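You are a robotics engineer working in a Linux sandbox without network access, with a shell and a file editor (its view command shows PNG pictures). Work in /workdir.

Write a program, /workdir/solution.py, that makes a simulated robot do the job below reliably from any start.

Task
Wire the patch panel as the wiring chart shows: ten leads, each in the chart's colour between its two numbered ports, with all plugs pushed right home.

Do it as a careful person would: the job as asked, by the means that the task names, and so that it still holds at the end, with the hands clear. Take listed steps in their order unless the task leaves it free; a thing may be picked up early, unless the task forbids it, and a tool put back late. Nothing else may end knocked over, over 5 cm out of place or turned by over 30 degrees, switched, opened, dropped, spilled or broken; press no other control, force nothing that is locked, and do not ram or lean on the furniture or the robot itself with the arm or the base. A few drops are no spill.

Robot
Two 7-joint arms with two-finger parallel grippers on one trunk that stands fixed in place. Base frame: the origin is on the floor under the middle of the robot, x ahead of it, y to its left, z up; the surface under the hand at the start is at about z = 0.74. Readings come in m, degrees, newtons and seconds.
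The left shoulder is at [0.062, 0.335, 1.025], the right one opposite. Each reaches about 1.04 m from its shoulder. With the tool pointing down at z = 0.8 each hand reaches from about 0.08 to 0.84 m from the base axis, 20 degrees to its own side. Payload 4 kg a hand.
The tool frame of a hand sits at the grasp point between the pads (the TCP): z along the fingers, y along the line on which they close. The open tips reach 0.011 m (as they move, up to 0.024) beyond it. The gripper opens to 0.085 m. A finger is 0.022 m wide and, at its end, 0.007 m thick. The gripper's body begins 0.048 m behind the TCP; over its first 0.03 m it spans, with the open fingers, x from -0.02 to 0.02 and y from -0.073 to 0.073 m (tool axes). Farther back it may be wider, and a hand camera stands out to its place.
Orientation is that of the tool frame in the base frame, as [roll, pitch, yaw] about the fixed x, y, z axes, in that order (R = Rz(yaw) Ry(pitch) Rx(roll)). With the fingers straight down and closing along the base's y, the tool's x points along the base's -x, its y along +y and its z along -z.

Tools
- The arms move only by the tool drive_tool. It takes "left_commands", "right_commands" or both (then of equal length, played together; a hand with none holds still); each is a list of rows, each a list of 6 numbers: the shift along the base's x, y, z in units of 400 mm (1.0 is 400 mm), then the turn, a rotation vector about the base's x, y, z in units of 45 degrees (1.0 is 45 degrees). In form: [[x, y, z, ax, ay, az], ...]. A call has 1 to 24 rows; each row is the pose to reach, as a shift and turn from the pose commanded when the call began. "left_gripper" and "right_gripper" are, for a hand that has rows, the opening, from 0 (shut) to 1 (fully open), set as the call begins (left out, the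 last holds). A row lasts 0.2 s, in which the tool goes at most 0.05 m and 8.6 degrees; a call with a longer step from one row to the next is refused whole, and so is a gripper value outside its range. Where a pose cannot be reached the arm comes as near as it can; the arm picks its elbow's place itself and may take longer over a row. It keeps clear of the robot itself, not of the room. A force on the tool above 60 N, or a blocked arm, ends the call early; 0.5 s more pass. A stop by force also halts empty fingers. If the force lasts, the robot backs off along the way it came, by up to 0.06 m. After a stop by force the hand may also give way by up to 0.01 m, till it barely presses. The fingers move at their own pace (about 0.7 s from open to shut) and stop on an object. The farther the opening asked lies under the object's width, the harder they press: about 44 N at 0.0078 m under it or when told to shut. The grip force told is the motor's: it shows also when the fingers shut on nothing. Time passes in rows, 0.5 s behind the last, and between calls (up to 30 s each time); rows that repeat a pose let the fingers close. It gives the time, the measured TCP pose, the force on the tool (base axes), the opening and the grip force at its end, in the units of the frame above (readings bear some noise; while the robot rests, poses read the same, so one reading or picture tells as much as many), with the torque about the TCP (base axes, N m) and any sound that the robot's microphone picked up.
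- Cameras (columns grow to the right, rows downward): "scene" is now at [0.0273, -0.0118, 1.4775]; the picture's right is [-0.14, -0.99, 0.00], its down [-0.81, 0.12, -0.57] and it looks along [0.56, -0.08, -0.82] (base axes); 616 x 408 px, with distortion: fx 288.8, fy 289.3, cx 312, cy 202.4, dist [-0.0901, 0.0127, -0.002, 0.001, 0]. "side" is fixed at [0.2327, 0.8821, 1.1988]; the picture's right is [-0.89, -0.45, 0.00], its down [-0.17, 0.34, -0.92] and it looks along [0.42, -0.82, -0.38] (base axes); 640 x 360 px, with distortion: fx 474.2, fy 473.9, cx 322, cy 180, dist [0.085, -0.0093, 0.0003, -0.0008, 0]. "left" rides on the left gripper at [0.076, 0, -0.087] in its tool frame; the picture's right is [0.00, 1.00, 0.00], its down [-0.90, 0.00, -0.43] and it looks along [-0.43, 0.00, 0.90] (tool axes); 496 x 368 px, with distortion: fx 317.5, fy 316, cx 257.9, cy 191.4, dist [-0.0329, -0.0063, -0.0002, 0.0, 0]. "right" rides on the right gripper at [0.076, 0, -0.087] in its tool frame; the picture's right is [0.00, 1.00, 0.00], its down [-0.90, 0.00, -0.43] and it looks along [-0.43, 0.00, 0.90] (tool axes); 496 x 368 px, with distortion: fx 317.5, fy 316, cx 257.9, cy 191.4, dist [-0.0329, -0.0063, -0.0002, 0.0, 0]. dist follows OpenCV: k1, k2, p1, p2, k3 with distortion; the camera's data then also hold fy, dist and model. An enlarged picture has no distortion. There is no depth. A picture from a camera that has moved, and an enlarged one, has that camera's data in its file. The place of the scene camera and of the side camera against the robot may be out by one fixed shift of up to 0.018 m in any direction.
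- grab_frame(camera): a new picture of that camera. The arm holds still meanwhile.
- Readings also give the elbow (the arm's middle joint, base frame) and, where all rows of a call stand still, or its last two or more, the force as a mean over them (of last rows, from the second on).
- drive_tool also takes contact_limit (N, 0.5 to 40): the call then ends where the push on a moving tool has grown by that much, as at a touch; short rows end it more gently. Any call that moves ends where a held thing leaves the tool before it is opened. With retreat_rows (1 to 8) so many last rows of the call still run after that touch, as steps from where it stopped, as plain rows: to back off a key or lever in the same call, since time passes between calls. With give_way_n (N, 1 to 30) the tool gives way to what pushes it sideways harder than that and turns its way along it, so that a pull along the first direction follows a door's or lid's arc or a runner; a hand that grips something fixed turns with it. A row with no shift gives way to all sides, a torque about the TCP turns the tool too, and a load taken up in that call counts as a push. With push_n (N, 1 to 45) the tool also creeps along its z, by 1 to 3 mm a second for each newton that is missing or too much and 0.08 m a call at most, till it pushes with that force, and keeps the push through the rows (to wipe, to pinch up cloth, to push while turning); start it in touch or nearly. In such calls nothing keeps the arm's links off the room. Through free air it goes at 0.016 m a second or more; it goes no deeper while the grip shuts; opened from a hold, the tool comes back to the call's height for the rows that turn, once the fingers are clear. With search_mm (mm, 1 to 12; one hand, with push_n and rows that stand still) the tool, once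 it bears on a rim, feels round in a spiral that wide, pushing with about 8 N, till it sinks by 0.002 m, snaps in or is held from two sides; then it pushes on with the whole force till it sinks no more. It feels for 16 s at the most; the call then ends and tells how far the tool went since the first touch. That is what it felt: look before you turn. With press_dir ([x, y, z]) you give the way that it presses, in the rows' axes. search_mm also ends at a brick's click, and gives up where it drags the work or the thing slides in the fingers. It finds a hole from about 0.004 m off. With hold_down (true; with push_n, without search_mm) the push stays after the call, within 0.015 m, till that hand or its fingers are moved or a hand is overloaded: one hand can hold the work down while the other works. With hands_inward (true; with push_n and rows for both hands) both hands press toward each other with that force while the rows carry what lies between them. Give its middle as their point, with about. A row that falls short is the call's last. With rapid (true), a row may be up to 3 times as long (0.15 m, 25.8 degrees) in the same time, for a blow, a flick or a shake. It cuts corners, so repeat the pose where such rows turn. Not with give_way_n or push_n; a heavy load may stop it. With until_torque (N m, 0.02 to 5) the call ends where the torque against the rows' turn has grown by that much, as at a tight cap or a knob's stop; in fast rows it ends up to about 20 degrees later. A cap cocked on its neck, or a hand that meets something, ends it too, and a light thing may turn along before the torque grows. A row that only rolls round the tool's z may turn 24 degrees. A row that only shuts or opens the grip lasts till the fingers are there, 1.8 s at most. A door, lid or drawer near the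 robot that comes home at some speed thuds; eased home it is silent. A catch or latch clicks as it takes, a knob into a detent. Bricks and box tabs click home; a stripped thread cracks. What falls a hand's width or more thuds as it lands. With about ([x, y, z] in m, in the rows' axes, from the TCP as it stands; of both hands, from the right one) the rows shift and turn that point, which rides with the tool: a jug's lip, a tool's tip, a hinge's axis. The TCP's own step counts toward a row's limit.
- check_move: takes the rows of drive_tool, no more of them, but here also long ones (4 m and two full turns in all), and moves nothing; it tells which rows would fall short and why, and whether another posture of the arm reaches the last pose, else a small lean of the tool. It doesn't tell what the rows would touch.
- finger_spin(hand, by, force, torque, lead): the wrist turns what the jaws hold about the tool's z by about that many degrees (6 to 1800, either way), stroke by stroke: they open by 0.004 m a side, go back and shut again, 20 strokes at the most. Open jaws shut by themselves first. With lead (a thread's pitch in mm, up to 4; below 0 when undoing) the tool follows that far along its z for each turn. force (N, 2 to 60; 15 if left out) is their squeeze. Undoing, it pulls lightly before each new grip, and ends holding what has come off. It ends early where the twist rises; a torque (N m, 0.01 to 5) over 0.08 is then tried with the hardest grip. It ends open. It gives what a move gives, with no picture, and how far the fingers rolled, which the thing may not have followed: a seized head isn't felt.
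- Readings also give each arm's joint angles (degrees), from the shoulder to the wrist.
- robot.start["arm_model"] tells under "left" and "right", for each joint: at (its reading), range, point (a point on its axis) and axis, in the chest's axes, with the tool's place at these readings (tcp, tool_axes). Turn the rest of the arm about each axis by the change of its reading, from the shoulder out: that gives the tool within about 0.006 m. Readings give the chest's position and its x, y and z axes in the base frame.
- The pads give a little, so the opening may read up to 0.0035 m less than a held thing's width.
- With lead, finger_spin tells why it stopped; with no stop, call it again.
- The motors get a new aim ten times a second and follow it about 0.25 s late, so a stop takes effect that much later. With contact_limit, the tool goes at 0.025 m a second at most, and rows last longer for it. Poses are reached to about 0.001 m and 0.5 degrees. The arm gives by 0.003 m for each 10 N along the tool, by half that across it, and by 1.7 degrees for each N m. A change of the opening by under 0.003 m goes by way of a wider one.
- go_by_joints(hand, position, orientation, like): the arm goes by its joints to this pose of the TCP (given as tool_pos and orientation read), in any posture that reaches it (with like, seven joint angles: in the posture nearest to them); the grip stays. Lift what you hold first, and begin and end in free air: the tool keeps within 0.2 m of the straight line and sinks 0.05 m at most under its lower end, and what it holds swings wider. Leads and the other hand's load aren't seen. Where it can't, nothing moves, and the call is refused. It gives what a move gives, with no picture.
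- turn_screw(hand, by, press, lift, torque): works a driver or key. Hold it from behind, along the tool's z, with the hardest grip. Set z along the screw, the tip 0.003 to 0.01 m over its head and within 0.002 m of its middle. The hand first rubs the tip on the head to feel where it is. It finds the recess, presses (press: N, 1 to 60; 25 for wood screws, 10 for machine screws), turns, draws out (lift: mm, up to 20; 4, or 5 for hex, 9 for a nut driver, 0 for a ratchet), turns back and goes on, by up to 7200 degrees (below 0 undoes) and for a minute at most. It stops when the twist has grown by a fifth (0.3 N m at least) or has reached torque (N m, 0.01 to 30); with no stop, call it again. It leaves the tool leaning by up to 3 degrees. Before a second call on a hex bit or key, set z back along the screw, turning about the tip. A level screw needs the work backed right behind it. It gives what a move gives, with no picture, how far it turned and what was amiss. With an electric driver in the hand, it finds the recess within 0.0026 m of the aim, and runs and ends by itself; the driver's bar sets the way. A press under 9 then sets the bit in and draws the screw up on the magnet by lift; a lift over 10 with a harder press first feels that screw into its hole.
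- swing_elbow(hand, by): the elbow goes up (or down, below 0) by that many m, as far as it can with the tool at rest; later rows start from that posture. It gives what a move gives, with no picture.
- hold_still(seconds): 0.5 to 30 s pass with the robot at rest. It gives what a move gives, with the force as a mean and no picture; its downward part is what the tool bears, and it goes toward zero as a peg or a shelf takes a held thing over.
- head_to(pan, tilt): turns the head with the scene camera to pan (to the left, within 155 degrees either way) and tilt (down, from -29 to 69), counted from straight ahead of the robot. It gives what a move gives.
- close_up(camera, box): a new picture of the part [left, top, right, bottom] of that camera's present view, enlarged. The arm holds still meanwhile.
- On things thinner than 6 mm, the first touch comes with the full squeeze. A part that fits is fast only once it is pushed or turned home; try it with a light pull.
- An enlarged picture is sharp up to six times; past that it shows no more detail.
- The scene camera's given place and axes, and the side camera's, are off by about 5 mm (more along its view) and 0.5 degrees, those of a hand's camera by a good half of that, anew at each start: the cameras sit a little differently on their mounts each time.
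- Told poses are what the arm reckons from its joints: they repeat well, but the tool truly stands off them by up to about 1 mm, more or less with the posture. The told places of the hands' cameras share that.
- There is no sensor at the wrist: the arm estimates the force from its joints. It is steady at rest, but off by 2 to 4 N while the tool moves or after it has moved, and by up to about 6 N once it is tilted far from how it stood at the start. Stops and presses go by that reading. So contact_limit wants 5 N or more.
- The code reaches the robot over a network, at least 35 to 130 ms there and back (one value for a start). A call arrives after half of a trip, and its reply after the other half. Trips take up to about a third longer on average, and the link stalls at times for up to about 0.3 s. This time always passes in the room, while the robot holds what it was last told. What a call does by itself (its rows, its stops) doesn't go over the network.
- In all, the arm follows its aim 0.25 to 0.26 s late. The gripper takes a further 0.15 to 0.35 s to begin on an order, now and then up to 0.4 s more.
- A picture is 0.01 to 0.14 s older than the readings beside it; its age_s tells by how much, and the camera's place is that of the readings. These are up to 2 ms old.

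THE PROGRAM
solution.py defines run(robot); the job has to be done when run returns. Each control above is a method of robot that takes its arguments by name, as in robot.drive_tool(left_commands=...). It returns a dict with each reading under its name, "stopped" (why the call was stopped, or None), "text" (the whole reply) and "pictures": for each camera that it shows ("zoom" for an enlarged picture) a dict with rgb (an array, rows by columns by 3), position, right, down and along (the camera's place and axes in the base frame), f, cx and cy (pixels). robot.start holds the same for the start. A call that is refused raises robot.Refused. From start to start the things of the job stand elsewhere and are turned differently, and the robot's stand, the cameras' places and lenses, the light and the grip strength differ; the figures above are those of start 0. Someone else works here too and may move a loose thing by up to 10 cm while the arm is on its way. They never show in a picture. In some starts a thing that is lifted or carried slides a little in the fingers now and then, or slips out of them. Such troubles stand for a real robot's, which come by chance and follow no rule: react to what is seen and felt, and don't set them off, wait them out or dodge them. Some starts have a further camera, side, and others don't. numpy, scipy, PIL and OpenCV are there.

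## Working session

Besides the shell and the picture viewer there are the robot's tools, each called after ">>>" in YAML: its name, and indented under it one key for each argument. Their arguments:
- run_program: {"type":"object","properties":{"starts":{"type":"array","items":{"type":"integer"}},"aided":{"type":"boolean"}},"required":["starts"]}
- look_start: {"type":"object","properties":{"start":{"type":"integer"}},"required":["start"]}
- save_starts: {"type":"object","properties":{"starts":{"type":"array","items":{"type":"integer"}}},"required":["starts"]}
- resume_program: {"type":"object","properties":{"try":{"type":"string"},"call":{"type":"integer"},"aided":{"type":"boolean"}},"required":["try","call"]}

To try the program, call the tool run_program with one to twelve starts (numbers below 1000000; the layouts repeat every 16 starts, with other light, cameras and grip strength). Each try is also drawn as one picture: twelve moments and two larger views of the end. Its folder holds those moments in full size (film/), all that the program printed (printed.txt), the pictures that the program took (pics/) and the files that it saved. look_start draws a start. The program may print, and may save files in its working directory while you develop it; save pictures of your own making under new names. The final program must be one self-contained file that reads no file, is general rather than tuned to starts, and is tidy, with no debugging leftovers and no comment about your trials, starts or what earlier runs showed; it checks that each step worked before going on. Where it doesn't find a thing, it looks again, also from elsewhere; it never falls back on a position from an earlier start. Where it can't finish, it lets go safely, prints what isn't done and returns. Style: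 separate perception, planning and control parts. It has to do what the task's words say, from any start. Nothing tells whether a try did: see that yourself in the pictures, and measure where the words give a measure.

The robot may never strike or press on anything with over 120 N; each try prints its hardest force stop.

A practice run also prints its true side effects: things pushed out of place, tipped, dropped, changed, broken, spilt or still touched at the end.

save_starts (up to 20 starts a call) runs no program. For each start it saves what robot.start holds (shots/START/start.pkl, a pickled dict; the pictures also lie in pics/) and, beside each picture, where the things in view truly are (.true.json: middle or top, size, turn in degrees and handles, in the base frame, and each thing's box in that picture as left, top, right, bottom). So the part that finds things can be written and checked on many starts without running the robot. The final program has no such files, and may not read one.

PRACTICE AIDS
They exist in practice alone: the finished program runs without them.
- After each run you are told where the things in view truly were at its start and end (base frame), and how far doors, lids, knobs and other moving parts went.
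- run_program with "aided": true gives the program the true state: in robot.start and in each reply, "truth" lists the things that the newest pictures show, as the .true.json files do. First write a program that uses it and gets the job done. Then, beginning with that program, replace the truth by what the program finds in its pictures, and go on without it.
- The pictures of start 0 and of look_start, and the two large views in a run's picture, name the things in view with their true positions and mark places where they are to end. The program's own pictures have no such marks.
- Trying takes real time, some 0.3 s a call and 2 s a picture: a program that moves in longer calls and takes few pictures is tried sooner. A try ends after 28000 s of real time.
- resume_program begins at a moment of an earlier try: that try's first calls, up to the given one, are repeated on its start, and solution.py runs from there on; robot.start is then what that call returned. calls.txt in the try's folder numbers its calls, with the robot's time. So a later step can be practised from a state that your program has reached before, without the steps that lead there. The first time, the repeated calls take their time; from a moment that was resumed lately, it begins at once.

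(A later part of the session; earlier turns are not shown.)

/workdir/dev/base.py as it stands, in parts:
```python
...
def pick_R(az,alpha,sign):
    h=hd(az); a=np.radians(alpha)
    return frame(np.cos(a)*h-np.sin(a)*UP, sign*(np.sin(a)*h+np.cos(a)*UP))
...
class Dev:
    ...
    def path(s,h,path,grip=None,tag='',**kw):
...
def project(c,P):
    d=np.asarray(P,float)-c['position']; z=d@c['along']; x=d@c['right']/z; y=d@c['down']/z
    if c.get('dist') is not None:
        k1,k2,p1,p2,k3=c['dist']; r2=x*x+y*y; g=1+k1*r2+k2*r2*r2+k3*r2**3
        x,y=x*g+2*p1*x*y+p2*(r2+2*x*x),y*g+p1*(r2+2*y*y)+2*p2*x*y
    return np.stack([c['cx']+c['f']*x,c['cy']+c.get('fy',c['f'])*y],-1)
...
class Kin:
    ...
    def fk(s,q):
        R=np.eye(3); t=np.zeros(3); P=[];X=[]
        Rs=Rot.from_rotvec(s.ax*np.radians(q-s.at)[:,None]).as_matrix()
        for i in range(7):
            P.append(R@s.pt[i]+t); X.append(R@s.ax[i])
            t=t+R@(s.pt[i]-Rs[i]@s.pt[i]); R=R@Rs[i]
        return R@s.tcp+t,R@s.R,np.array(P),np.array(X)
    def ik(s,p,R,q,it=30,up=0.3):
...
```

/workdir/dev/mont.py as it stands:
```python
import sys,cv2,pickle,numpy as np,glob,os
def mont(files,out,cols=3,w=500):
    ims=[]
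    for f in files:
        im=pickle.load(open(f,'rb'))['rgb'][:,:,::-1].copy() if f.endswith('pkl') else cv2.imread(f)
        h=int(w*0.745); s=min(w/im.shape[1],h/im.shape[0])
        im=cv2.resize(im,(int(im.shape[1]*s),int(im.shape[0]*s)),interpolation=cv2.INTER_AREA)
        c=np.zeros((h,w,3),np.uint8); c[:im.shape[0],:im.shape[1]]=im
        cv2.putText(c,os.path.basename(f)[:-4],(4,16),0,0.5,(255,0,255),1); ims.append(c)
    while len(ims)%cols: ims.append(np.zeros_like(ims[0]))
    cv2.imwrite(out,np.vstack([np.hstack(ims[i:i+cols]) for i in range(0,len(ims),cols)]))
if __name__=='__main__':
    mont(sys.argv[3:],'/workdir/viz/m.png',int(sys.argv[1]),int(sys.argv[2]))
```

>>> run_program:
  starts: [3,11,12,26]

```text
start 3: the program ran to its end; ended at 44 s after 25 calls; force stops 0; side effects: none; picture: runs/010_start3/film.png
truly, at the start (base frame, m): red patch lead middle [0.518, -0.152, 0.743]; red plug middle [0.662, -0.176, 0.746], turned -102.0 degrees; red plug middle [0.381, -0.104, 0.746], turned -109.0 degrees; blue patch lead middle [0.563, 0.426, 0.743]; blue plug middle [0.708, 0.409, 0.746], turned -93.0 degrees; blue plug middle [0.417, 0.426, 0.746], turned -93.0 degrees; yellow patch lead middle [0.554, -0.352, 0.743]; yellow plug middle [0.7, -0.355, 0.746], turned -94.0 degrees; yellow plug middle [0.409, -0.333, 0.746], turned -94.0 degrees; black patch lead middle [0.584, 0.348, 0.743]; black plug middle [0.729, 0.335, 0.746], turned -92.0 degrees; black plug middle [0.438, 0.34, 0.746], turned -87.0 degrees; green patch lead middle [0.605, -0.278, 0.743]; green plug middle [0.751, -0.264, 0.746], turned -88.0 degrees; green plug middle [0.459, -0.276, 0.746], turned -88.0 degrees; red patch lead middle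 [0.581, 0.549, 0.743]
truly, at the end (base frame, m): red patch lead middle [0.518, -0.152, 0.743]; red plug middle [0.662, -0.176, 0.746], turned -102.0 degrees; red plug middle [0.381, -0.104, 0.746], turned -109.0 degrees; blue patch lead middle [0.563, 0.426, 0.743]; blue plug middle [0.708, 0.409, 0.746], turned -93.0 degrees; blue plug middle [0.417, 0.426, 0.746], turned -93.0 degrees; yellow patch lead middle [0.554, -0.352, 0.743]; yellow plug middle [0.7, -0.355, 0.746], turned -94.0 degrees; yellow plug middle [0.409, -0.333, 0.746], turned -94.0 degrees; black patch lead middle [0.584, 0.348, 0.743]; black plug middle [0.729, 0.335, 0.746], turned -92.0 degrees; black plug middle [0.438, 0.34, 0.746], turned -87.0 degrees; green patch lead middle [0.605, -0.278, 0.743]; green plug middle [0.751, -0.264, 0.746], turned -88.0 degrees; green plug middle [0.459, -0.276, 0.746], turned -88.0 degrees; red patch lead middle [0.581, 0.549, 0.743]
/workdir/runs/010_start3 True ['.link', 'solution.py', 'printed.txt', 'pics']
joints t 5.7 left [0.3996, 0.5004, 1.0801] [-179.8, -25.0, -0.2] F [0.3, 0.5, -0.1] w 0.0851 0.0 q [-30.3, -4.9, 8.3, 110.2, -17.6, 55.9, 46.4] stop None
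joints t 11.5 right [0.3995, -0.5004, 1.08] [-180.0, -25.0, -0.1] F [-1.1, 3.5, -0.9] w 0.0851 0.3 q [-29.9, -4.9, 8.8, 110.3, -17.8, 55.9, 46.3] stop None
panel 0.8575072884559631 0.5169999999999998 0.0879999999999998
 t 14.4 left [0.3567, 0.4481, 1.0697] [-179.8, -25.0, -0.3] F [0.3, -2.7, 1.9] w 0.0851 0.1 q [-24.2, -14.1, 8.4, 119.4, -13.7, 54.1, 39.1] stop None
 t 18.0 left [0.4163, 0.1578, 0.9193] [-179.8, -24.9, -0.3] F [2.3, -2.0, -0.1] w 0.0851 0.0 q [8.7, 13.7, -33.4, 127.4, 50.1, 30.9, -81.3] stop None
 t 21.5 left [0.4969, 0.1776, 0.8699] [-180.0, -15.2, -85.0] F [2.8, 0.5, 0.3] w 0.0851 0.0 q [-30.6, 51.7, -69.7, 102.8, 44.8, 53.0, 32.2] stop None
 t 23.8 left [0.5067, 0.2177, 0.87] [-179.4, -60.1, -85.5] F [2.5, -1.2, -3.7] w 0.0851 0.0 q [-60.7, 88.8, -86.1, 104.5, 38.1, 46.6, 64.9] stop None
 t 27.3 left [0.3564, 0.4483, 1.0696] [179.9, -25.0, 0.0] F [1.3, -1.3, -0.7] w 0.0851 0.0 q [-137.1, 26.4, -127.8, 117.9, 19.5, 54.7, 2.9] stop None
 t 29.4 right [0.3563, -0.2712, 1.0701] [180.0, -24.9, 0.0] F [-1.3, 2.5, 0.6] w 0.0851 0.1 q [-20.1, -20.2, -24.6, 120.9, -7.7, 52.8, -1.7] stop None
 t 33.0 right [0.4167, 0.0181, 0.9196] [179.9, -25.1, 0.2] F [-1.1, 2.1, 0.2] w 0.0851 0.1 q [-90.3, -33.8, -126.9, 104.9, -15.0, 35.5, -35.0] stop None
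 t 36.5 right [0.4974, -0.0017, 0.8696] [-180.0, -15.1, 85.0] F [-2.0, 2.7, 0.0] w 0.0851 0.0 q [-141.4, -37.4, -161.7, 91.5, -32.6, 49.4, 81.3] stop None
 t 38.8 right [0.5068, -0.042, 0.87] [179.6, -59.8, 85.5] F [-1.7, 3.9, -2.0] w 0.0851 0.1 q [-173.6, -46.4, -170.1, 111.2, -84.4, 67.1, 154.8] stop None
 t 43.8 right [0.3575, -0.272, 1.0706] [-179.9, -25.1, 0.1] F [-0.9, 2.2, -0.9] w 0.0851 0.1 q [-150.9, 18.0, -168.0, 121.4, 13.4, 52.6, -22.8] stop None

start 11: the program ran to its end; ended at 49 s after 25 calls; force stops 0; side effects: none; picture: runs/010_start11/film.png
truly, at the start (base frame, m): red patch lead middle [0.443, -0.216, 0.743]; red plug middle [0.589, -0.227, 0.746], turned -98.0 degrees; red plug middle [0.3, -0.188, 0.746], turned -98.0 degrees; blue patch lead middle [0.494, 0.379, 0.743]; blue plug middle [0.64, 0.369, 0.746], turned -91.0 degrees; blue plug middle [0.348, 0.373, 0.746], turned -91.0 degrees; yellow patch lead middle [0.509, -0.446, 0.743]; yellow plug middle [0.651, -0.41, 0.746], turned -79.0 degrees; yellow plug middle [0.364, -0.466, 0.746], turned -79.0 degrees; black patch lead middle [0.554, 0.316, 0.743]; black plug middle [0.699, 0.333, 0.746], turned -80.0 degrees; black plug middle [0.411, 0.282, 0.746], turned -80.0 degrees; green patch lead middle [0.551, -0.323, 0.743]; green plug middle [0.697, -0.332, 0.746], turned -96.0 degrees; green plug middle [0.407, -0.297, 0.746], turned -97.0 degrees; red patch lead middle [0.477, 0.505, 0.743]
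truly, at the end (base frame, m): red patch lead middle [0.443, -0.216, 0.743]; red plug middle [0.589, -0.227, 0.746], turned -98.0 degrees; red plug middle [0.3, -0.188, 0.746], turned -98.0 degrees; blue patch lead middle [0.494, 0.379, 0.743]; blue plug middle [0.64, 0.369, 0.746], turned -91.0 degrees; blue plug middle [0.348, 0.373, 0.746], turned -91.0 degrees; yellow patch lead middle [0.509, -0.446, 0.743]; yellow plug middle [0.651, -0.41, 0.746], turned -79.0 degrees; yellow plug middle [0.364, -0.466, 0.746], turned -79.0 degrees; black patch lead middle [0.554, 0.316, 0.743]; black plug middle [0.699, 0.333, 0.746], turned -80.0 degrees; black plug middle [0.411, 0.282, 0.746], turned -80.0 degrees; green patch lead middle [0.551, -0.323, 0.743]; green plug middle [0.697, -0.332, 0.746], turned -96.0 degrees; green plug middle [0.407, -0.297, 0.746], turned -97.0 degrees; red patch lead middle [0.477, 0.505, 0.743]
/workdir/runs/010_start11 True ['.link', 'solution.py', 'printed.txt', 'pics']
joints t 5.9 left [0.3999, 0.5003, 1.0802] [-179.9, -25.1, 0.1] F [0.9, -0.4, 1.2] w 0.0853 0.0 q [-21.1, -5.4, 16.5, 110.6, -16.4, 55.3, 44.8] stop None
joints t 16.2 right [0.4004, -0.5001, 1.0801] [180.0, -24.9, 0.2] F [0.0, -0.7, 0.3] w 0.0853 0.1 q [-22.8, -5.1, 15.0, 110.3, -16.8, 55.7, 45.4] stop None
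panel 0.852716863155365 0.4769999999999998 0.025999999999999746
 t 19.7 left [0.3162, 0.3859, 1.0696] [-179.8, -25.1, 0.0] F [-0.6, 0.1, 3.9] w 0.0853 0.0 q [-24.1, -24.2, 0.0, 125.0, -11.7, 56.5, 28.6] stop None
 t 22.8 left [0.3768, 0.0958, 0.9202] [-179.8, -25.1, 0.0] F [0.2, 0.4, 2.4] w 0.0853 0.0 q [-77.8, -26.7, -107.7, 124.5, -23.4, 27.4, -17.7] stop None
 t 26.4 left [0.4569, 0.116, 0.8694] [179.9, -14.9, -84.9] F [2.3, -1.1, 1.9] w 0.0853 0.0 q [-141.7, -31.0, -147.9, 108.0, -41.7, 49.1, 103.4] stop None
 t 28.8 left [0.467, 0.1555, 0.8703] [-179.9, -60.0, -85.2] F [2.9, -3.3, 1.5] w 0.0853 0.1 q [-175.3, -48.7, -148.7, 116.3, -77.5, 86.4, 165.7] stop None
 t 33.2 left [0.3173, 0.3867, 1.0705] [180.0, -25.2, 0.2] F [1.7, -0.6, 1.3] w 0.0853 0.1 q [-176.5, 25.1, -160.2, 124.3, 1.8, 55.1, 15.4] stop None
 t 35.0 right [0.3162, -0.3344, 1.0693] [179.9, -25.0, 0.1] F [0.2, -0.1, -1.5] w 0.0853 0.1 q [-22.5, -26.5, -9.7, 125.5, -11.6, 56.6, 17.2] stop None
 t 38.0 right [0.3769, -0.0434, 0.9198] [179.8, -25.0, 0.1] F [-0.8, 0.4, -0.5] w 0.0853 0.1 q [-75.6, -34.4, -106.6, 117.5, -31.0, 34.1, -16.9] stop None
 t 41.6 right [0.4572, -0.0641, 0.8705] [180.0, -15.1, 85.0] F [-1.6, 1.0, 0.7] w 0.0853 0.1 q [-136.9, -32.5, -149.7, 104.3, -41.3, 48.6, 95.8] stop None
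 t 43.9 right [0.4668, -0.1041, 0.8701] [179.9, -60.2, 85.2] F [-1.0, -1.9, 2.4] w 0.0853 0.1 q [-171.9, -46.9, -154.7, 118.2, -82.4, 80.2, 163.6] stop None
 t 49.3 right [0.3174, -0.3336, 1.0696] [179.8, -24.9, 0.2] F [-1.3, -0.7, -0.4] w 0.0853 0.0 q [-175.4, 25.7, -171.5, 125.5, 2.6, 55.2, 3.1] stop None

start 12: the program ran to its end; ended at 43 s after 25 calls; force stops 0; side effects: none; picture: runs/010_start12/film.png
truly, at the start (base frame, m): red patch lead middle [0.513, -0.075, 0.743]; red plug middle [0.659, -0.065, 0.746], turned -89.0 degrees; red plug middle [0.367, -0.068, 0.746], turned -89.0 degrees; blue patch lead middle [0.497, 0.526, 0.743]; blue plug middle [0.644, 0.525, 0.746], turned -87.0 degrees; blue plug middle [0.352, 0.51, 0.746], turned -87.0 degrees; yellow patch lead middle [0.563, -0.256, 0.743]; yellow plug middle [0.709, -0.259, 0.746], turned -94.0 degrees; yellow plug middle [0.418, -0.236, 0.746], turned -95.0 degrees; black patch lead middle [0.509, 0.404, 0.743]; black plug middle [0.654, 0.423, 0.746], turned -79.0 degrees; black plug middle [0.367, 0.368, 0.746], turned -79.0 degrees; green patch lead middle [0.538, -0.165, 0.743]; green plug middle [0.684, -0.167, 0.746], turned -94.0 degrees; green plug middle [0.393, -0.146, 0.746], turned -94.0 degrees; red patch lead middle [0.609, 0.639, 0.743]
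truly, at the end (base frame, m): red patch lead middle [0.513, -0.075, 0.743]; red plug middle [0.659, -0.065, 0.746], turned -89.0 degrees; red plug middle [0.367, -0.068, 0.746], turned -89.0 degrees; blue patch lead middle [0.497, 0.526, 0.743]; blue plug middle [0.644, 0.525, 0.746], turned -87.0 degrees; blue plug middle [0.352, 0.51, 0.746], turned -87.0 degrees; yellow patch lead middle [0.563, -0.256, 0.743]; yellow plug middle [0.709, -0.259, 0.746], turned -94.0 degrees; yellow plug middle [0.418, -0.236, 0.746], turned -95.0 degrees; black patch lead middle [0.509, 0.404, 0.743]; black plug middle [0.654, 0.423, 0.746], turned -79.0 degrees; black plug middle [0.367, 0.368, 0.746], turned -79.0 degrees; green patch lead middle [0.538, -0.165, 0.743]; green plug middle [0.684, -0.167, 0.746], turned -94.0 degrees; green plug middle [0.393, -0.146, 0.746], turned -94.0 degrees; red patch lead middle [0.609, 0.639, 0.743]
/workdir/runs/010_start12 True ['.link', 'solution.py', 'printed.txt', 'pics']
joints t 6.6 left [0.3996, 0.5002, 1.08] [179.9, -24.8, 0.0] F [1.4, -0.3, -2.0] w 0.0853 0.0 q [-29.6, -4.7, 8.9, 110.1, -17.6, 56.1, 46.1] stop None
joints t 12.3 right [0.3997, -0.5001, 1.0801] [-180.0, -25.1, -0.1] F [-1.5, 0.7, -0.2] w 0.0853 0.1 q [-31.6, -4.9, 7.1, 110.3, -18.0, 55.9, 46.5] stop None
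panel 0.8551321029663086 0.5349999999999998 0.17799999999999988
 t 15.2 left [0.3745, 0.5378, 1.0697] [179.9, -24.8, 0.0] F [0.7, 0.8, -1.0] w 0.0853 0.1 q [-33.0, -3.4, 14.8, 110.8, -20.8, 57.2, 56.9] stop None
 t 18.5 left [0.4351, 0.2479, 0.9198] [-180.0, -25.1, 0.0] F [-0.7, 1.7, -0.6] w 0.0853 0.0 q [12.1, 7.9, -6.9, 132.3, 29.5, 18.1, -45.2] stop None
 t 22.1 left [0.515, 0.268, 0.87] [179.7, -15.1, -85.1] F [-0.6, 0.7, -1.0] w 0.0853 0.1 q [-37.5, 46.1, -58.3, 100.2, 30.3, 51.2, 56.3] stop None
 t 24.4 left [0.5255, 0.308, 0.8697] [-179.9, -60.2, -85.0] F [0.1, 3.1, -3.8] w 0.0853 0.0 q [-64.8, 80.8, -75.4, 92.9, 17.4, 56.1, 88.4] stop None
 t 27.7 left [0.3745, 0.5378, 1.0693] [-179.9, -24.9, 0.0] F [1.1, 0.2, -2.3] w 0.0853 0.1 q [-137.0, 13.5, -101.0, 109.1, -2.1, 53.5, 39.0] stop None
 t 30.1 right [0.3749, -0.1812, 1.07] [-180.0, -25.0, 0.0] F [-1.3, -0.8, 0.0] w 0.0853 0.0 q [-21.2, -12.9, -46.6, 114.3, 2.0, 52.1, -27.4] stop None
 t 33.3 right [0.4348, 0.1085, 0.9196] [179.9, -25.0, 0.1] F [-2.2, 0.2, -0.4] w 0.0853 0.0 q [34.5, 43.2, -46.1, 87.3, 60.9, 65.7, -99.6] stop None
 t 36.8 right [0.5148, 0.0875, 0.8701] [-180.0, -15.1, 85.0] F [-0.3, -0.3, 0.1] w 0.0853 0.1 q [6.5, 64.8, -73.2, 75.6, 58.6, 66.6, 9.6] stop None
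 t 39.1 right [0.5249, 0.0485, 0.8701] [179.6, -60.1, 85.3] F [-1.7, 0.8, 0.7] w 0.0853 0.1 q [-25.9, 85.7, -82.7, 103.6, 70.4, 22.9, 19.8] stop None
 t 43.0 right [0.375, -0.1816, 1.0698] [-180.0, -25.1, -0.3] F [-0.9, -0.9, -0.6] w 0.0853 0.1 q [-82.8, 12.5, -129.5, 114.4, 32.4, 59.2, -59.5] stop None

start 26: the program ran to its end; ended at 40 s after 25 calls; force stops 0; side effects: none; picture: runs/010_start26/film.png
truly, at the start (base frame, m): red patch lead middle [0.605, -0.109, 0.743]; red plug middle [0.751, -0.098, 0.746], turned -89.0 degrees; red plug middle [0.459, -0.102, 0.746], turned -89.0 degrees; blue patch lead middle [0.594, 0.473, 0.743]; blue plug middle [0.74, 0.46, 0.746], turned -92.0 degrees; blue plug middle [0.448, 0.47, 0.746], turned -92.0 degrees; yellow patch lead middle [0.606, -0.331, 0.743]; yellow plug middle [0.752, -0.341, 0.746], turned -97.0 degrees; yellow plug middle [0.462, -0.306, 0.746], turned -97.0 degrees; black patch lead middle [0.64, 0.379, 0.743]; black plug middle [0.786, 0.377, 0.746], turned -87.0 degrees; black plug middle [0.495, 0.364, 0.746], turned -87.0 degrees; green patch lead middle [0.638, -0.142, 0.743]; green plug middle [0.784, -0.134, 0.746], turned -90.0 degrees; green plug middle [0.492, -0.134, 0.746], turned -90.0 degrees; red patch lead middle [0.684, 0.596, 0.743]
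truly, at the end (base frame, m): red patch lead middle [0.605, -0.109, 0.743]; red plug middle [0.751, -0.098, 0.746], turned -89.0 degrees; red plug middle [0.459, -0.102, 0.746], turned -89.0 degrees; blue patch lead middle [0.594, 0.473, 0.743]; blue plug middle [0.74, 0.46, 0.746], turned -92.0 degrees; blue plug middle [0.448, 0.47, 0.746], turned -92.0 degrees; yellow patch lead middle [0.606, -0.331, 0.743]; yellow plug middle [0.752, -0.341, 0.746], turned -97.0 degrees; yellow plug middle [0.462, -0.306, 0.746], turned -97.0 degrees; black patch lead middle [0.64, 0.379, 0.743]; black plug middle [0.786, 0.377, 0.746], turned -87.0 degrees; black plug middle [0.495, 0.364, 0.746], turned -87.0 degrees; green patch lead middle [0.638, -0.142, 0.743]; green plug middle [0.784, -0.134, 0.746], turned -90.0 degrees; green plug middle [0.492, -0.134, 0.746], turned -90.0 degrees; red patch lead middle [0.684, 0.596, 0.743]
/workdir/runs/010_start26 True ['.link', 'solution.py', 'printed.txt', 'pics']
joints t 5.5 left [0.4, 0.5005, 1.0801] [-179.9, -25.1, -0.2] F [-0.8, -3.5, -1.3] w 0.0853 0.1 q [-30.1, -4.9, 8.6, 110.3, -17.9, 55.8, 46.7] stop None
joints t 11.5 right [0.3996, -0.5004, 1.0799] [179.8, -24.8, 0.1] F [-0.1, -0.7, 0.4] w 0.0853 0.0 q [-29.4, -4.9, 9.0, 110.2, -17.3, 55.9, 45.9] stop None
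panel 0.8478524088859558 0.6369999999999999 0.11599999999999983
 t 14.4 left [0.4779, 0.4758, 1.07] [-179.9, -25.1, -0.3] F [-1.4, -1.4, -1.4] w 0.0853 0.0 q [-24.5, 2.9, 2.9, 104.6, -14.7, 50.9, 34.8] stop None
 t 17.0 left [0.5371, 0.1852, 0.9195] [-179.9, -24.9, -0.2] F [-1.2, -1.5, -1.1] w 0.0853 0.1 q [25.1, 20.7, 3.3, 113.2, 20.0, 24.2, -38.8] stop None
 t 20.5 left [0.6176, 0.206, 0.8702] [179.9, -15.0, -84.9] F [0.1, -2.0, 1.4] w 0.0853 0.1 q [-17.6, 50.5, -43.3, 77.8, 20.9, 57.8, 62.1] stop None
 t 22.7 left [0.6277, 0.2462, 0.8698] [-179.9, -60.2, -85.3] F [1.0, -1.9, 1.0] w 0.0853 0.0 q [-47.1, 77.5, -66.4, 76.6, 5.1, 56.2, 94.3] stop None
 t 26.1 left [0.4767, 0.4766, 1.0703] [180.0, -25.2, -0.1] F [0.4, -1.4, -0.5] w 0.0853 0.0 q [-73.6, 6.1, -50.3, 103.5, -7.2, 49.6, 28.0] stop None
 t 28.4 right [0.4773, -0.2437, 1.0703] [179.9, -25.1, 0.1] F [0.6, 0.5, -0.1] w 0.0853 0.1 q [-9.9, 0.7, -26.5, 107.0, 9.8, 48.7, -21.5] stop None
 t 31.2 right [0.537, 0.046, 0.9193] [179.9, -25.1, 0.0] F [1.2, -0.9, 1.0] w 0.0853 0.0 q [34.1, 37.8, -22.0, 85.9, 44.2, 49.9, -76.8] stop None
 t 34.7 right [0.6172, 0.0262, 0.8694] [-179.8, -15.1, 85.2] F [-0.1, -0.1, 2.5] w 0.0853 0.0 q [5.1, 62.6, -57.3, 60.4, 40.7, 66.5, 34.6] stop None
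 t 36.9 right [0.627, -0.0141, 0.8705] [-179.6, -60.1, 84.6] F [0.5, -0.1, 1.9] w 0.0853 0.0 q [-28.1, 85.6, -81.1, 83.6, 35.9, 35.6, 58.7] stop None
 t 40.2 right [0.477, -0.2444, 1.0712] [-179.7, -25.3, -0.2] F [1.0, -0.6, 0.8] w 0.0853 0.0 q [-35.6, 1.4, -52.2, 106.7, 10.5, 48.4, -21.8] stop None
```

```bash
cd /workdir; ls -d runs/* | tail -4; r=$(ls -d runs/* | tail -1); python3 dev/mont.py 4 480 $r/s?.pkl $r/left*.pkl $r/right*.pkl
```

```text
runs/010_start11
runs/010_start12
runs/010_start26
runs/010_start3
```

View /workdir/viz/m.png

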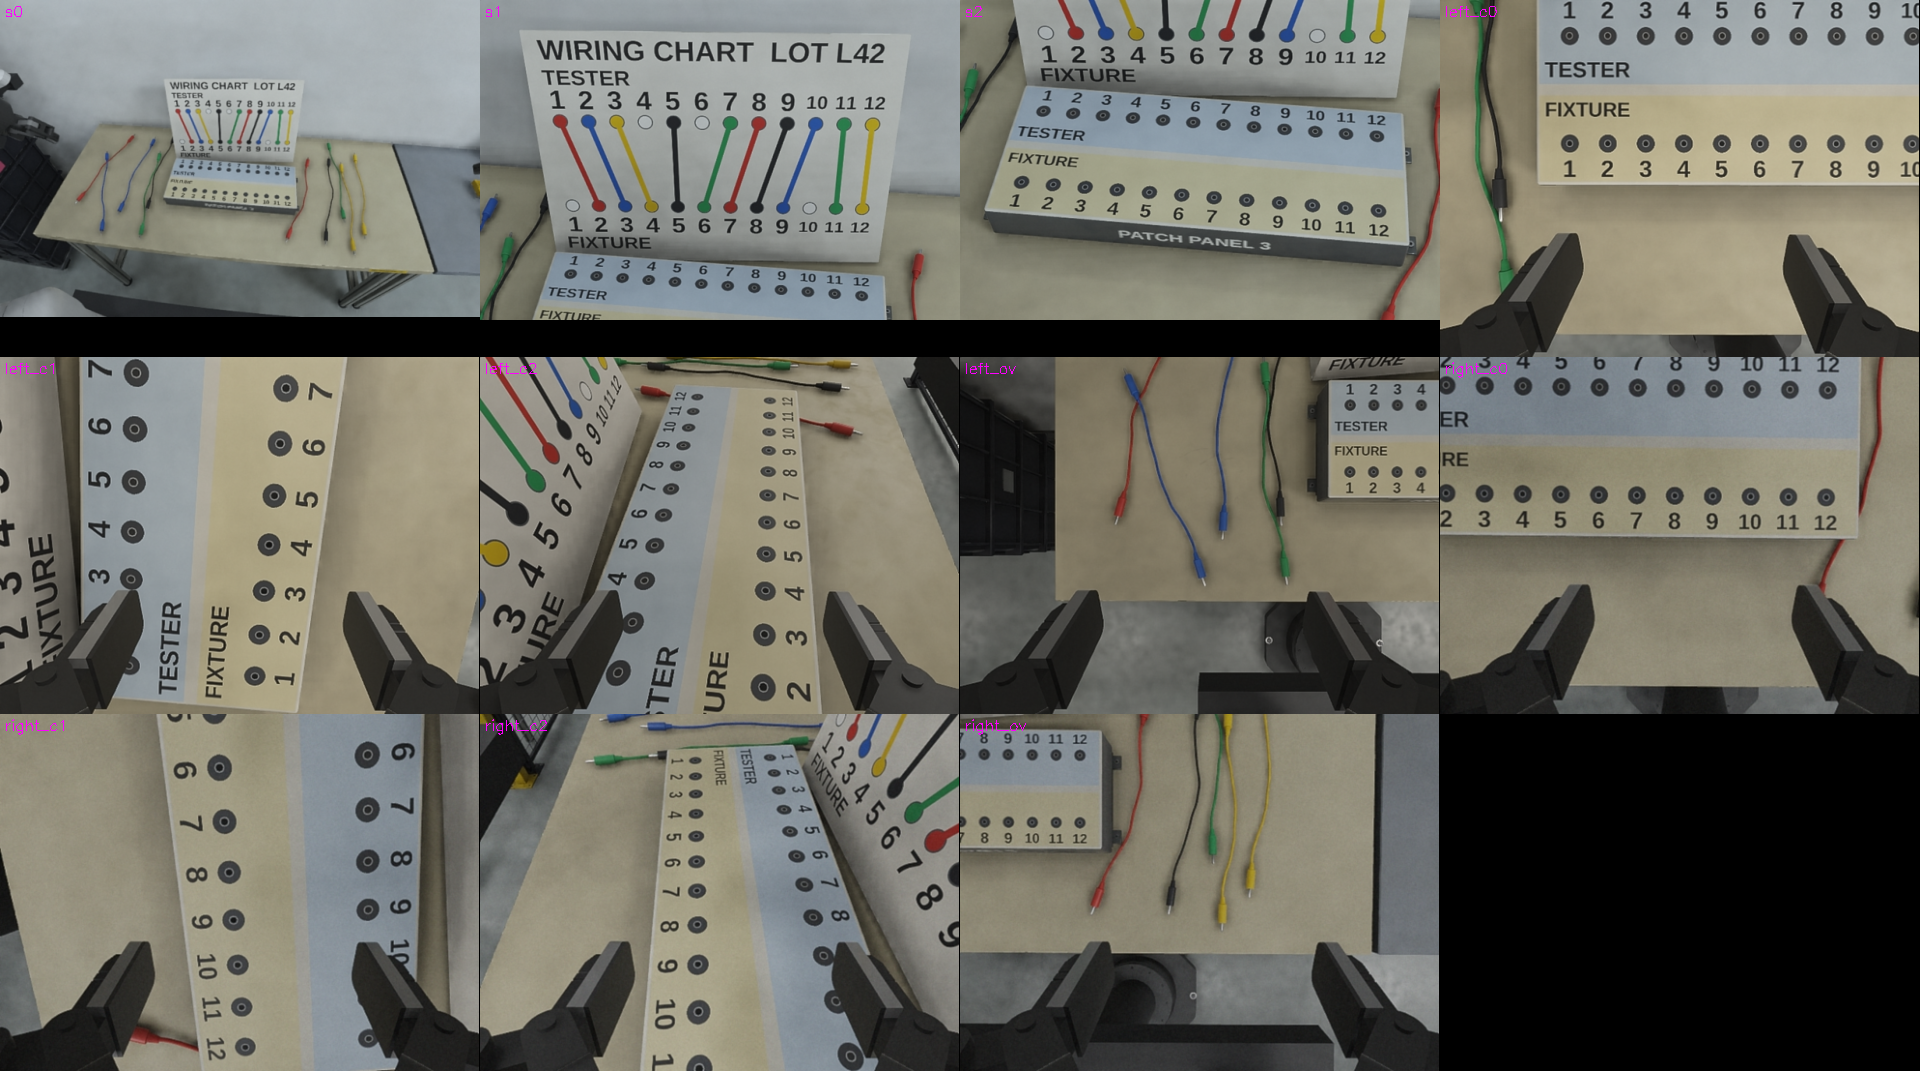

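```bash
cd /workdir/dev; cat > ikid.py <<'E'
from base import *
import re,glob,ast
from scipy.optimize import least_squares
st=pickle.load(open('/workdir/shots/0/start.pkl','rb'))
K={h:Kin(st,h) for h in('left','right')}
segs=[]
for f in sorted(glob.glob('/workdir/runs/0*/printed.txt')):
    if not re.search('00[4789]|010',f): continue
    last={}
    for l in open(f):
        m=re.match(r'(\w*) t ([\d.]+) (left|right) (\[.*?\]) (\[.*?\]) F .* q (\[.*?\])',l)
        if not m: continue
        h=m[3]; cur=(np.array(ast.literal_eval(m[4])),Rot.from_euler('xyz',ast.literal_eval(m[5]),degrees=True).as_matrix(),np.array(ast.literal_eval(m[6])))
        if h in last and m[1]!='joints' and np.abs(cur[2]-last[h][2]).max()>12 and np.abs(cur[2]).max()<160 and np.abs(last[h][2]).max()<160: segs.append((h,last[h],cur))
        last[h]=cur
print(len(segs))
def sim(h,a,b,par):
    k=K[h]; q=a[2].copy(); rv=Rot.from_matrix(b[1]@a[1].T).as_rotvec()
    n=max(int(np.linalg.norm(b[0]-a[0])/0.035),int(np.degrees(np.linalg.norm(rv))/7))+1
    W=np.exp(np.r_[0,par[:6]])
    for i in range(1,n+1):
        p=a[0]+(b[0]-a[0])*i/n; R=Rot.from_rotvec(rv*i/n).as_matrix()@a[1]
        for it in range(2):
            p1,R1,P,X=k.fk(q); e=np.r_[p-p1,0.3*Rot.from_matrix(R@R1.T).as_rotvec()]
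            J=np.vstack([np.cross(X,p1-P).T,0.3*X.T]); Ji=(W[:,None]*J.T)@np.linalg.inv(J@(W[:,None]*J.T)+1e-5*np.eye(6))
            g=np.zeros(7); g[:3]=np.cross(X[:3],P[3]-P[:3])[:,2]*par[6]
            g+=-par[7]*np.radians(q-k.rng.mean(1))
            q=q+np.degrees(Ji@e+(np.eye(7)-Ji@J)@g)
    return q
if __name__=='__main__':
  f=lambda par:np.concatenate([(sim(h,a,b,par)-b[2])[[0,2,4]] for h,a,b in segs])
  r0=f(np.zeros(8)); print('minnorm',np.median(np.abs(r0)),np.percentile(np.abs(r0),90))
  r=least_squares(f,np.zeros(8),loss='soft_l1',f_scale=3,x_scale=[1]*6+[.05,.01],max_nfev=12); print(r.x,np.median(np.abs(r.fun)),np.percentile(np.abs(r.fun),90))
E
timeout 500 python3 ikid.py; python3 - <<'E'
import sys; sys.path.insert(0,'/workdir/dev')
from base import *
st=pickle.load(open('/workdir/shots/3/start.pkl','rb'))
print(Kin(st,'left').ik(np.array([0.40,0.5,1.08]),pick_R(180,115,-1),np.array([0,25,0,75,0,80,0.]),80,1.0))
E
```

```text
44
minnorm 1.1624203138885036 11.698583901522051
[-0.2565 -0.4819  9.9815 -0.4843  0.1546 -0.4156 -0.0722  0.0065] 1.5398697672025676 5.774356728140928
(array([-26.2196,  -5.0124,  11.9594, 110.3971, -17.2219,  55.6886,  45.7111]), np.float64(3.3998664299422265e-12))
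```

```bash
cd /workdir/dev; python3 - <<'E'
from base import *
import json,collections
S=collections.defaultdict(list)
for i in range(16):
    st=pickle.load(open(f'/workdir/shots/{i}/start.pkl','rb'))
    for cam in('left','right','scene'):
        c=st['pictures'][cam]; im=c['rgb'].astype(float)
        for t in json.load(open(f'/workdir/shots/{i}/pics/000_{cam}.true.json'))['things']:
            if 'plug' not in t['name']: continue
            u,v=project(c,t['centre']).round().astype(int)
            if not(14<u<im.shape[1]-15 and 14<v<im.shape[0]-15) or (cam!='scene' and v>225): continue
            p=im[v-14:v+15,u-14:u+15].reshape(-1,3); bg=np.median(p,0)
            q=im[v-7:v+8,u-7:u+8].reshape(-1,3); d=np.linalg.norm(q-bg,axis=1); fg=np.median(q[np.argsort(-d)[:(60 if cam!='scene' else 12)]],0)
            f=lambda x:[np.log((x[0]+8)/(x[1]+8)),np.log((x[2]+8)/(x[1]+8)),x.max()]
            k='h' if cam!='scene' else 's'
            S[k+t['name']].append(f(fg)+[fg.max()/bg.max()]); S[k+'table'].append(f(bg)+[1])
for k,v in sorted(S.items()):
    v=np.array(v); print(k,len(v),np.percentile(v,[3,50,97],axis=0).T.round(2).tolist())
E
```

```text
hblack plug 14 [[-0.07, -0.01, 0.08], [-0.16, -0.05, 0.02], [36.2, 40.75, 49.66], [0.32, 0.36, 0.49]]
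hblue plug 2 [[-0.46, -0.45, -0.43], [0.54, 0.56, 0.57], [122.66, 125.25, 127.84], [1.07, 1.12, 1.17]]
hgreen plug 16 [[-0.82, -0.73, -0.51], [-0.51, -0.44, -0.39], [83.22, 119.0, 143.05], [0.7, 0.92, 1.01]]
hred plug 27 [[0.5, 0.88, 0.99], [-0.19, -0.14, -0.07], [89.07, 146.0, 172.2], [0.65, 1.06, 1.11]]
htable 74 [[-0.12, 0.07, 0.34], [-0.55, -0.19, -0.11], [102.38, 141.0, 170.81], [1.0, 1.0, 1.0]]
hyellow plug 15 [[0.08, 0.13, 0.17], [-1.35, -1.23, -0.46], [93.39, 181.0, 212.12], [0.64, 1.21, 1.26]]
sblack plug 32 [[-0.05, 0.03, 0.11], [-0.25, -0.13, -0.02], [22.86, 35.0, 169.07], [0.16, 0.25, 1.81]]
sblue plug 32 [[-0.37, -0.3, -0.2], [0.23, 0.44, 0.51], [70.24, 109.0, 124.07], [0.57, 0.75, 0.91]]
sgreen plug 32 [[-0.69, -0.57, 0.05], [-0.51, -0.44, -0.04], [40.74, 96.25, 119.54], [0.26, 0.66, 0.76]]
sred plug 32 [[-0.0, 0.81, 0.9], [-0.31, -0.18, -0.12], [82.5, 123.0, 135.78], [0.56, 0.79, 1.0]]
stable 160 [[0.0, 0.04, 0.09], [-0.21, -0.16, -0.1], [119.31, 145.0, 175.23], [1.0, 1.0, 1.0]]
syellow plug 32 [[0.04, 0.14, 0.2], [-1.23, -0.97, -0.14], [38.44, 142.75, 181.38], [0.27, 0.93, 1.15]]
```

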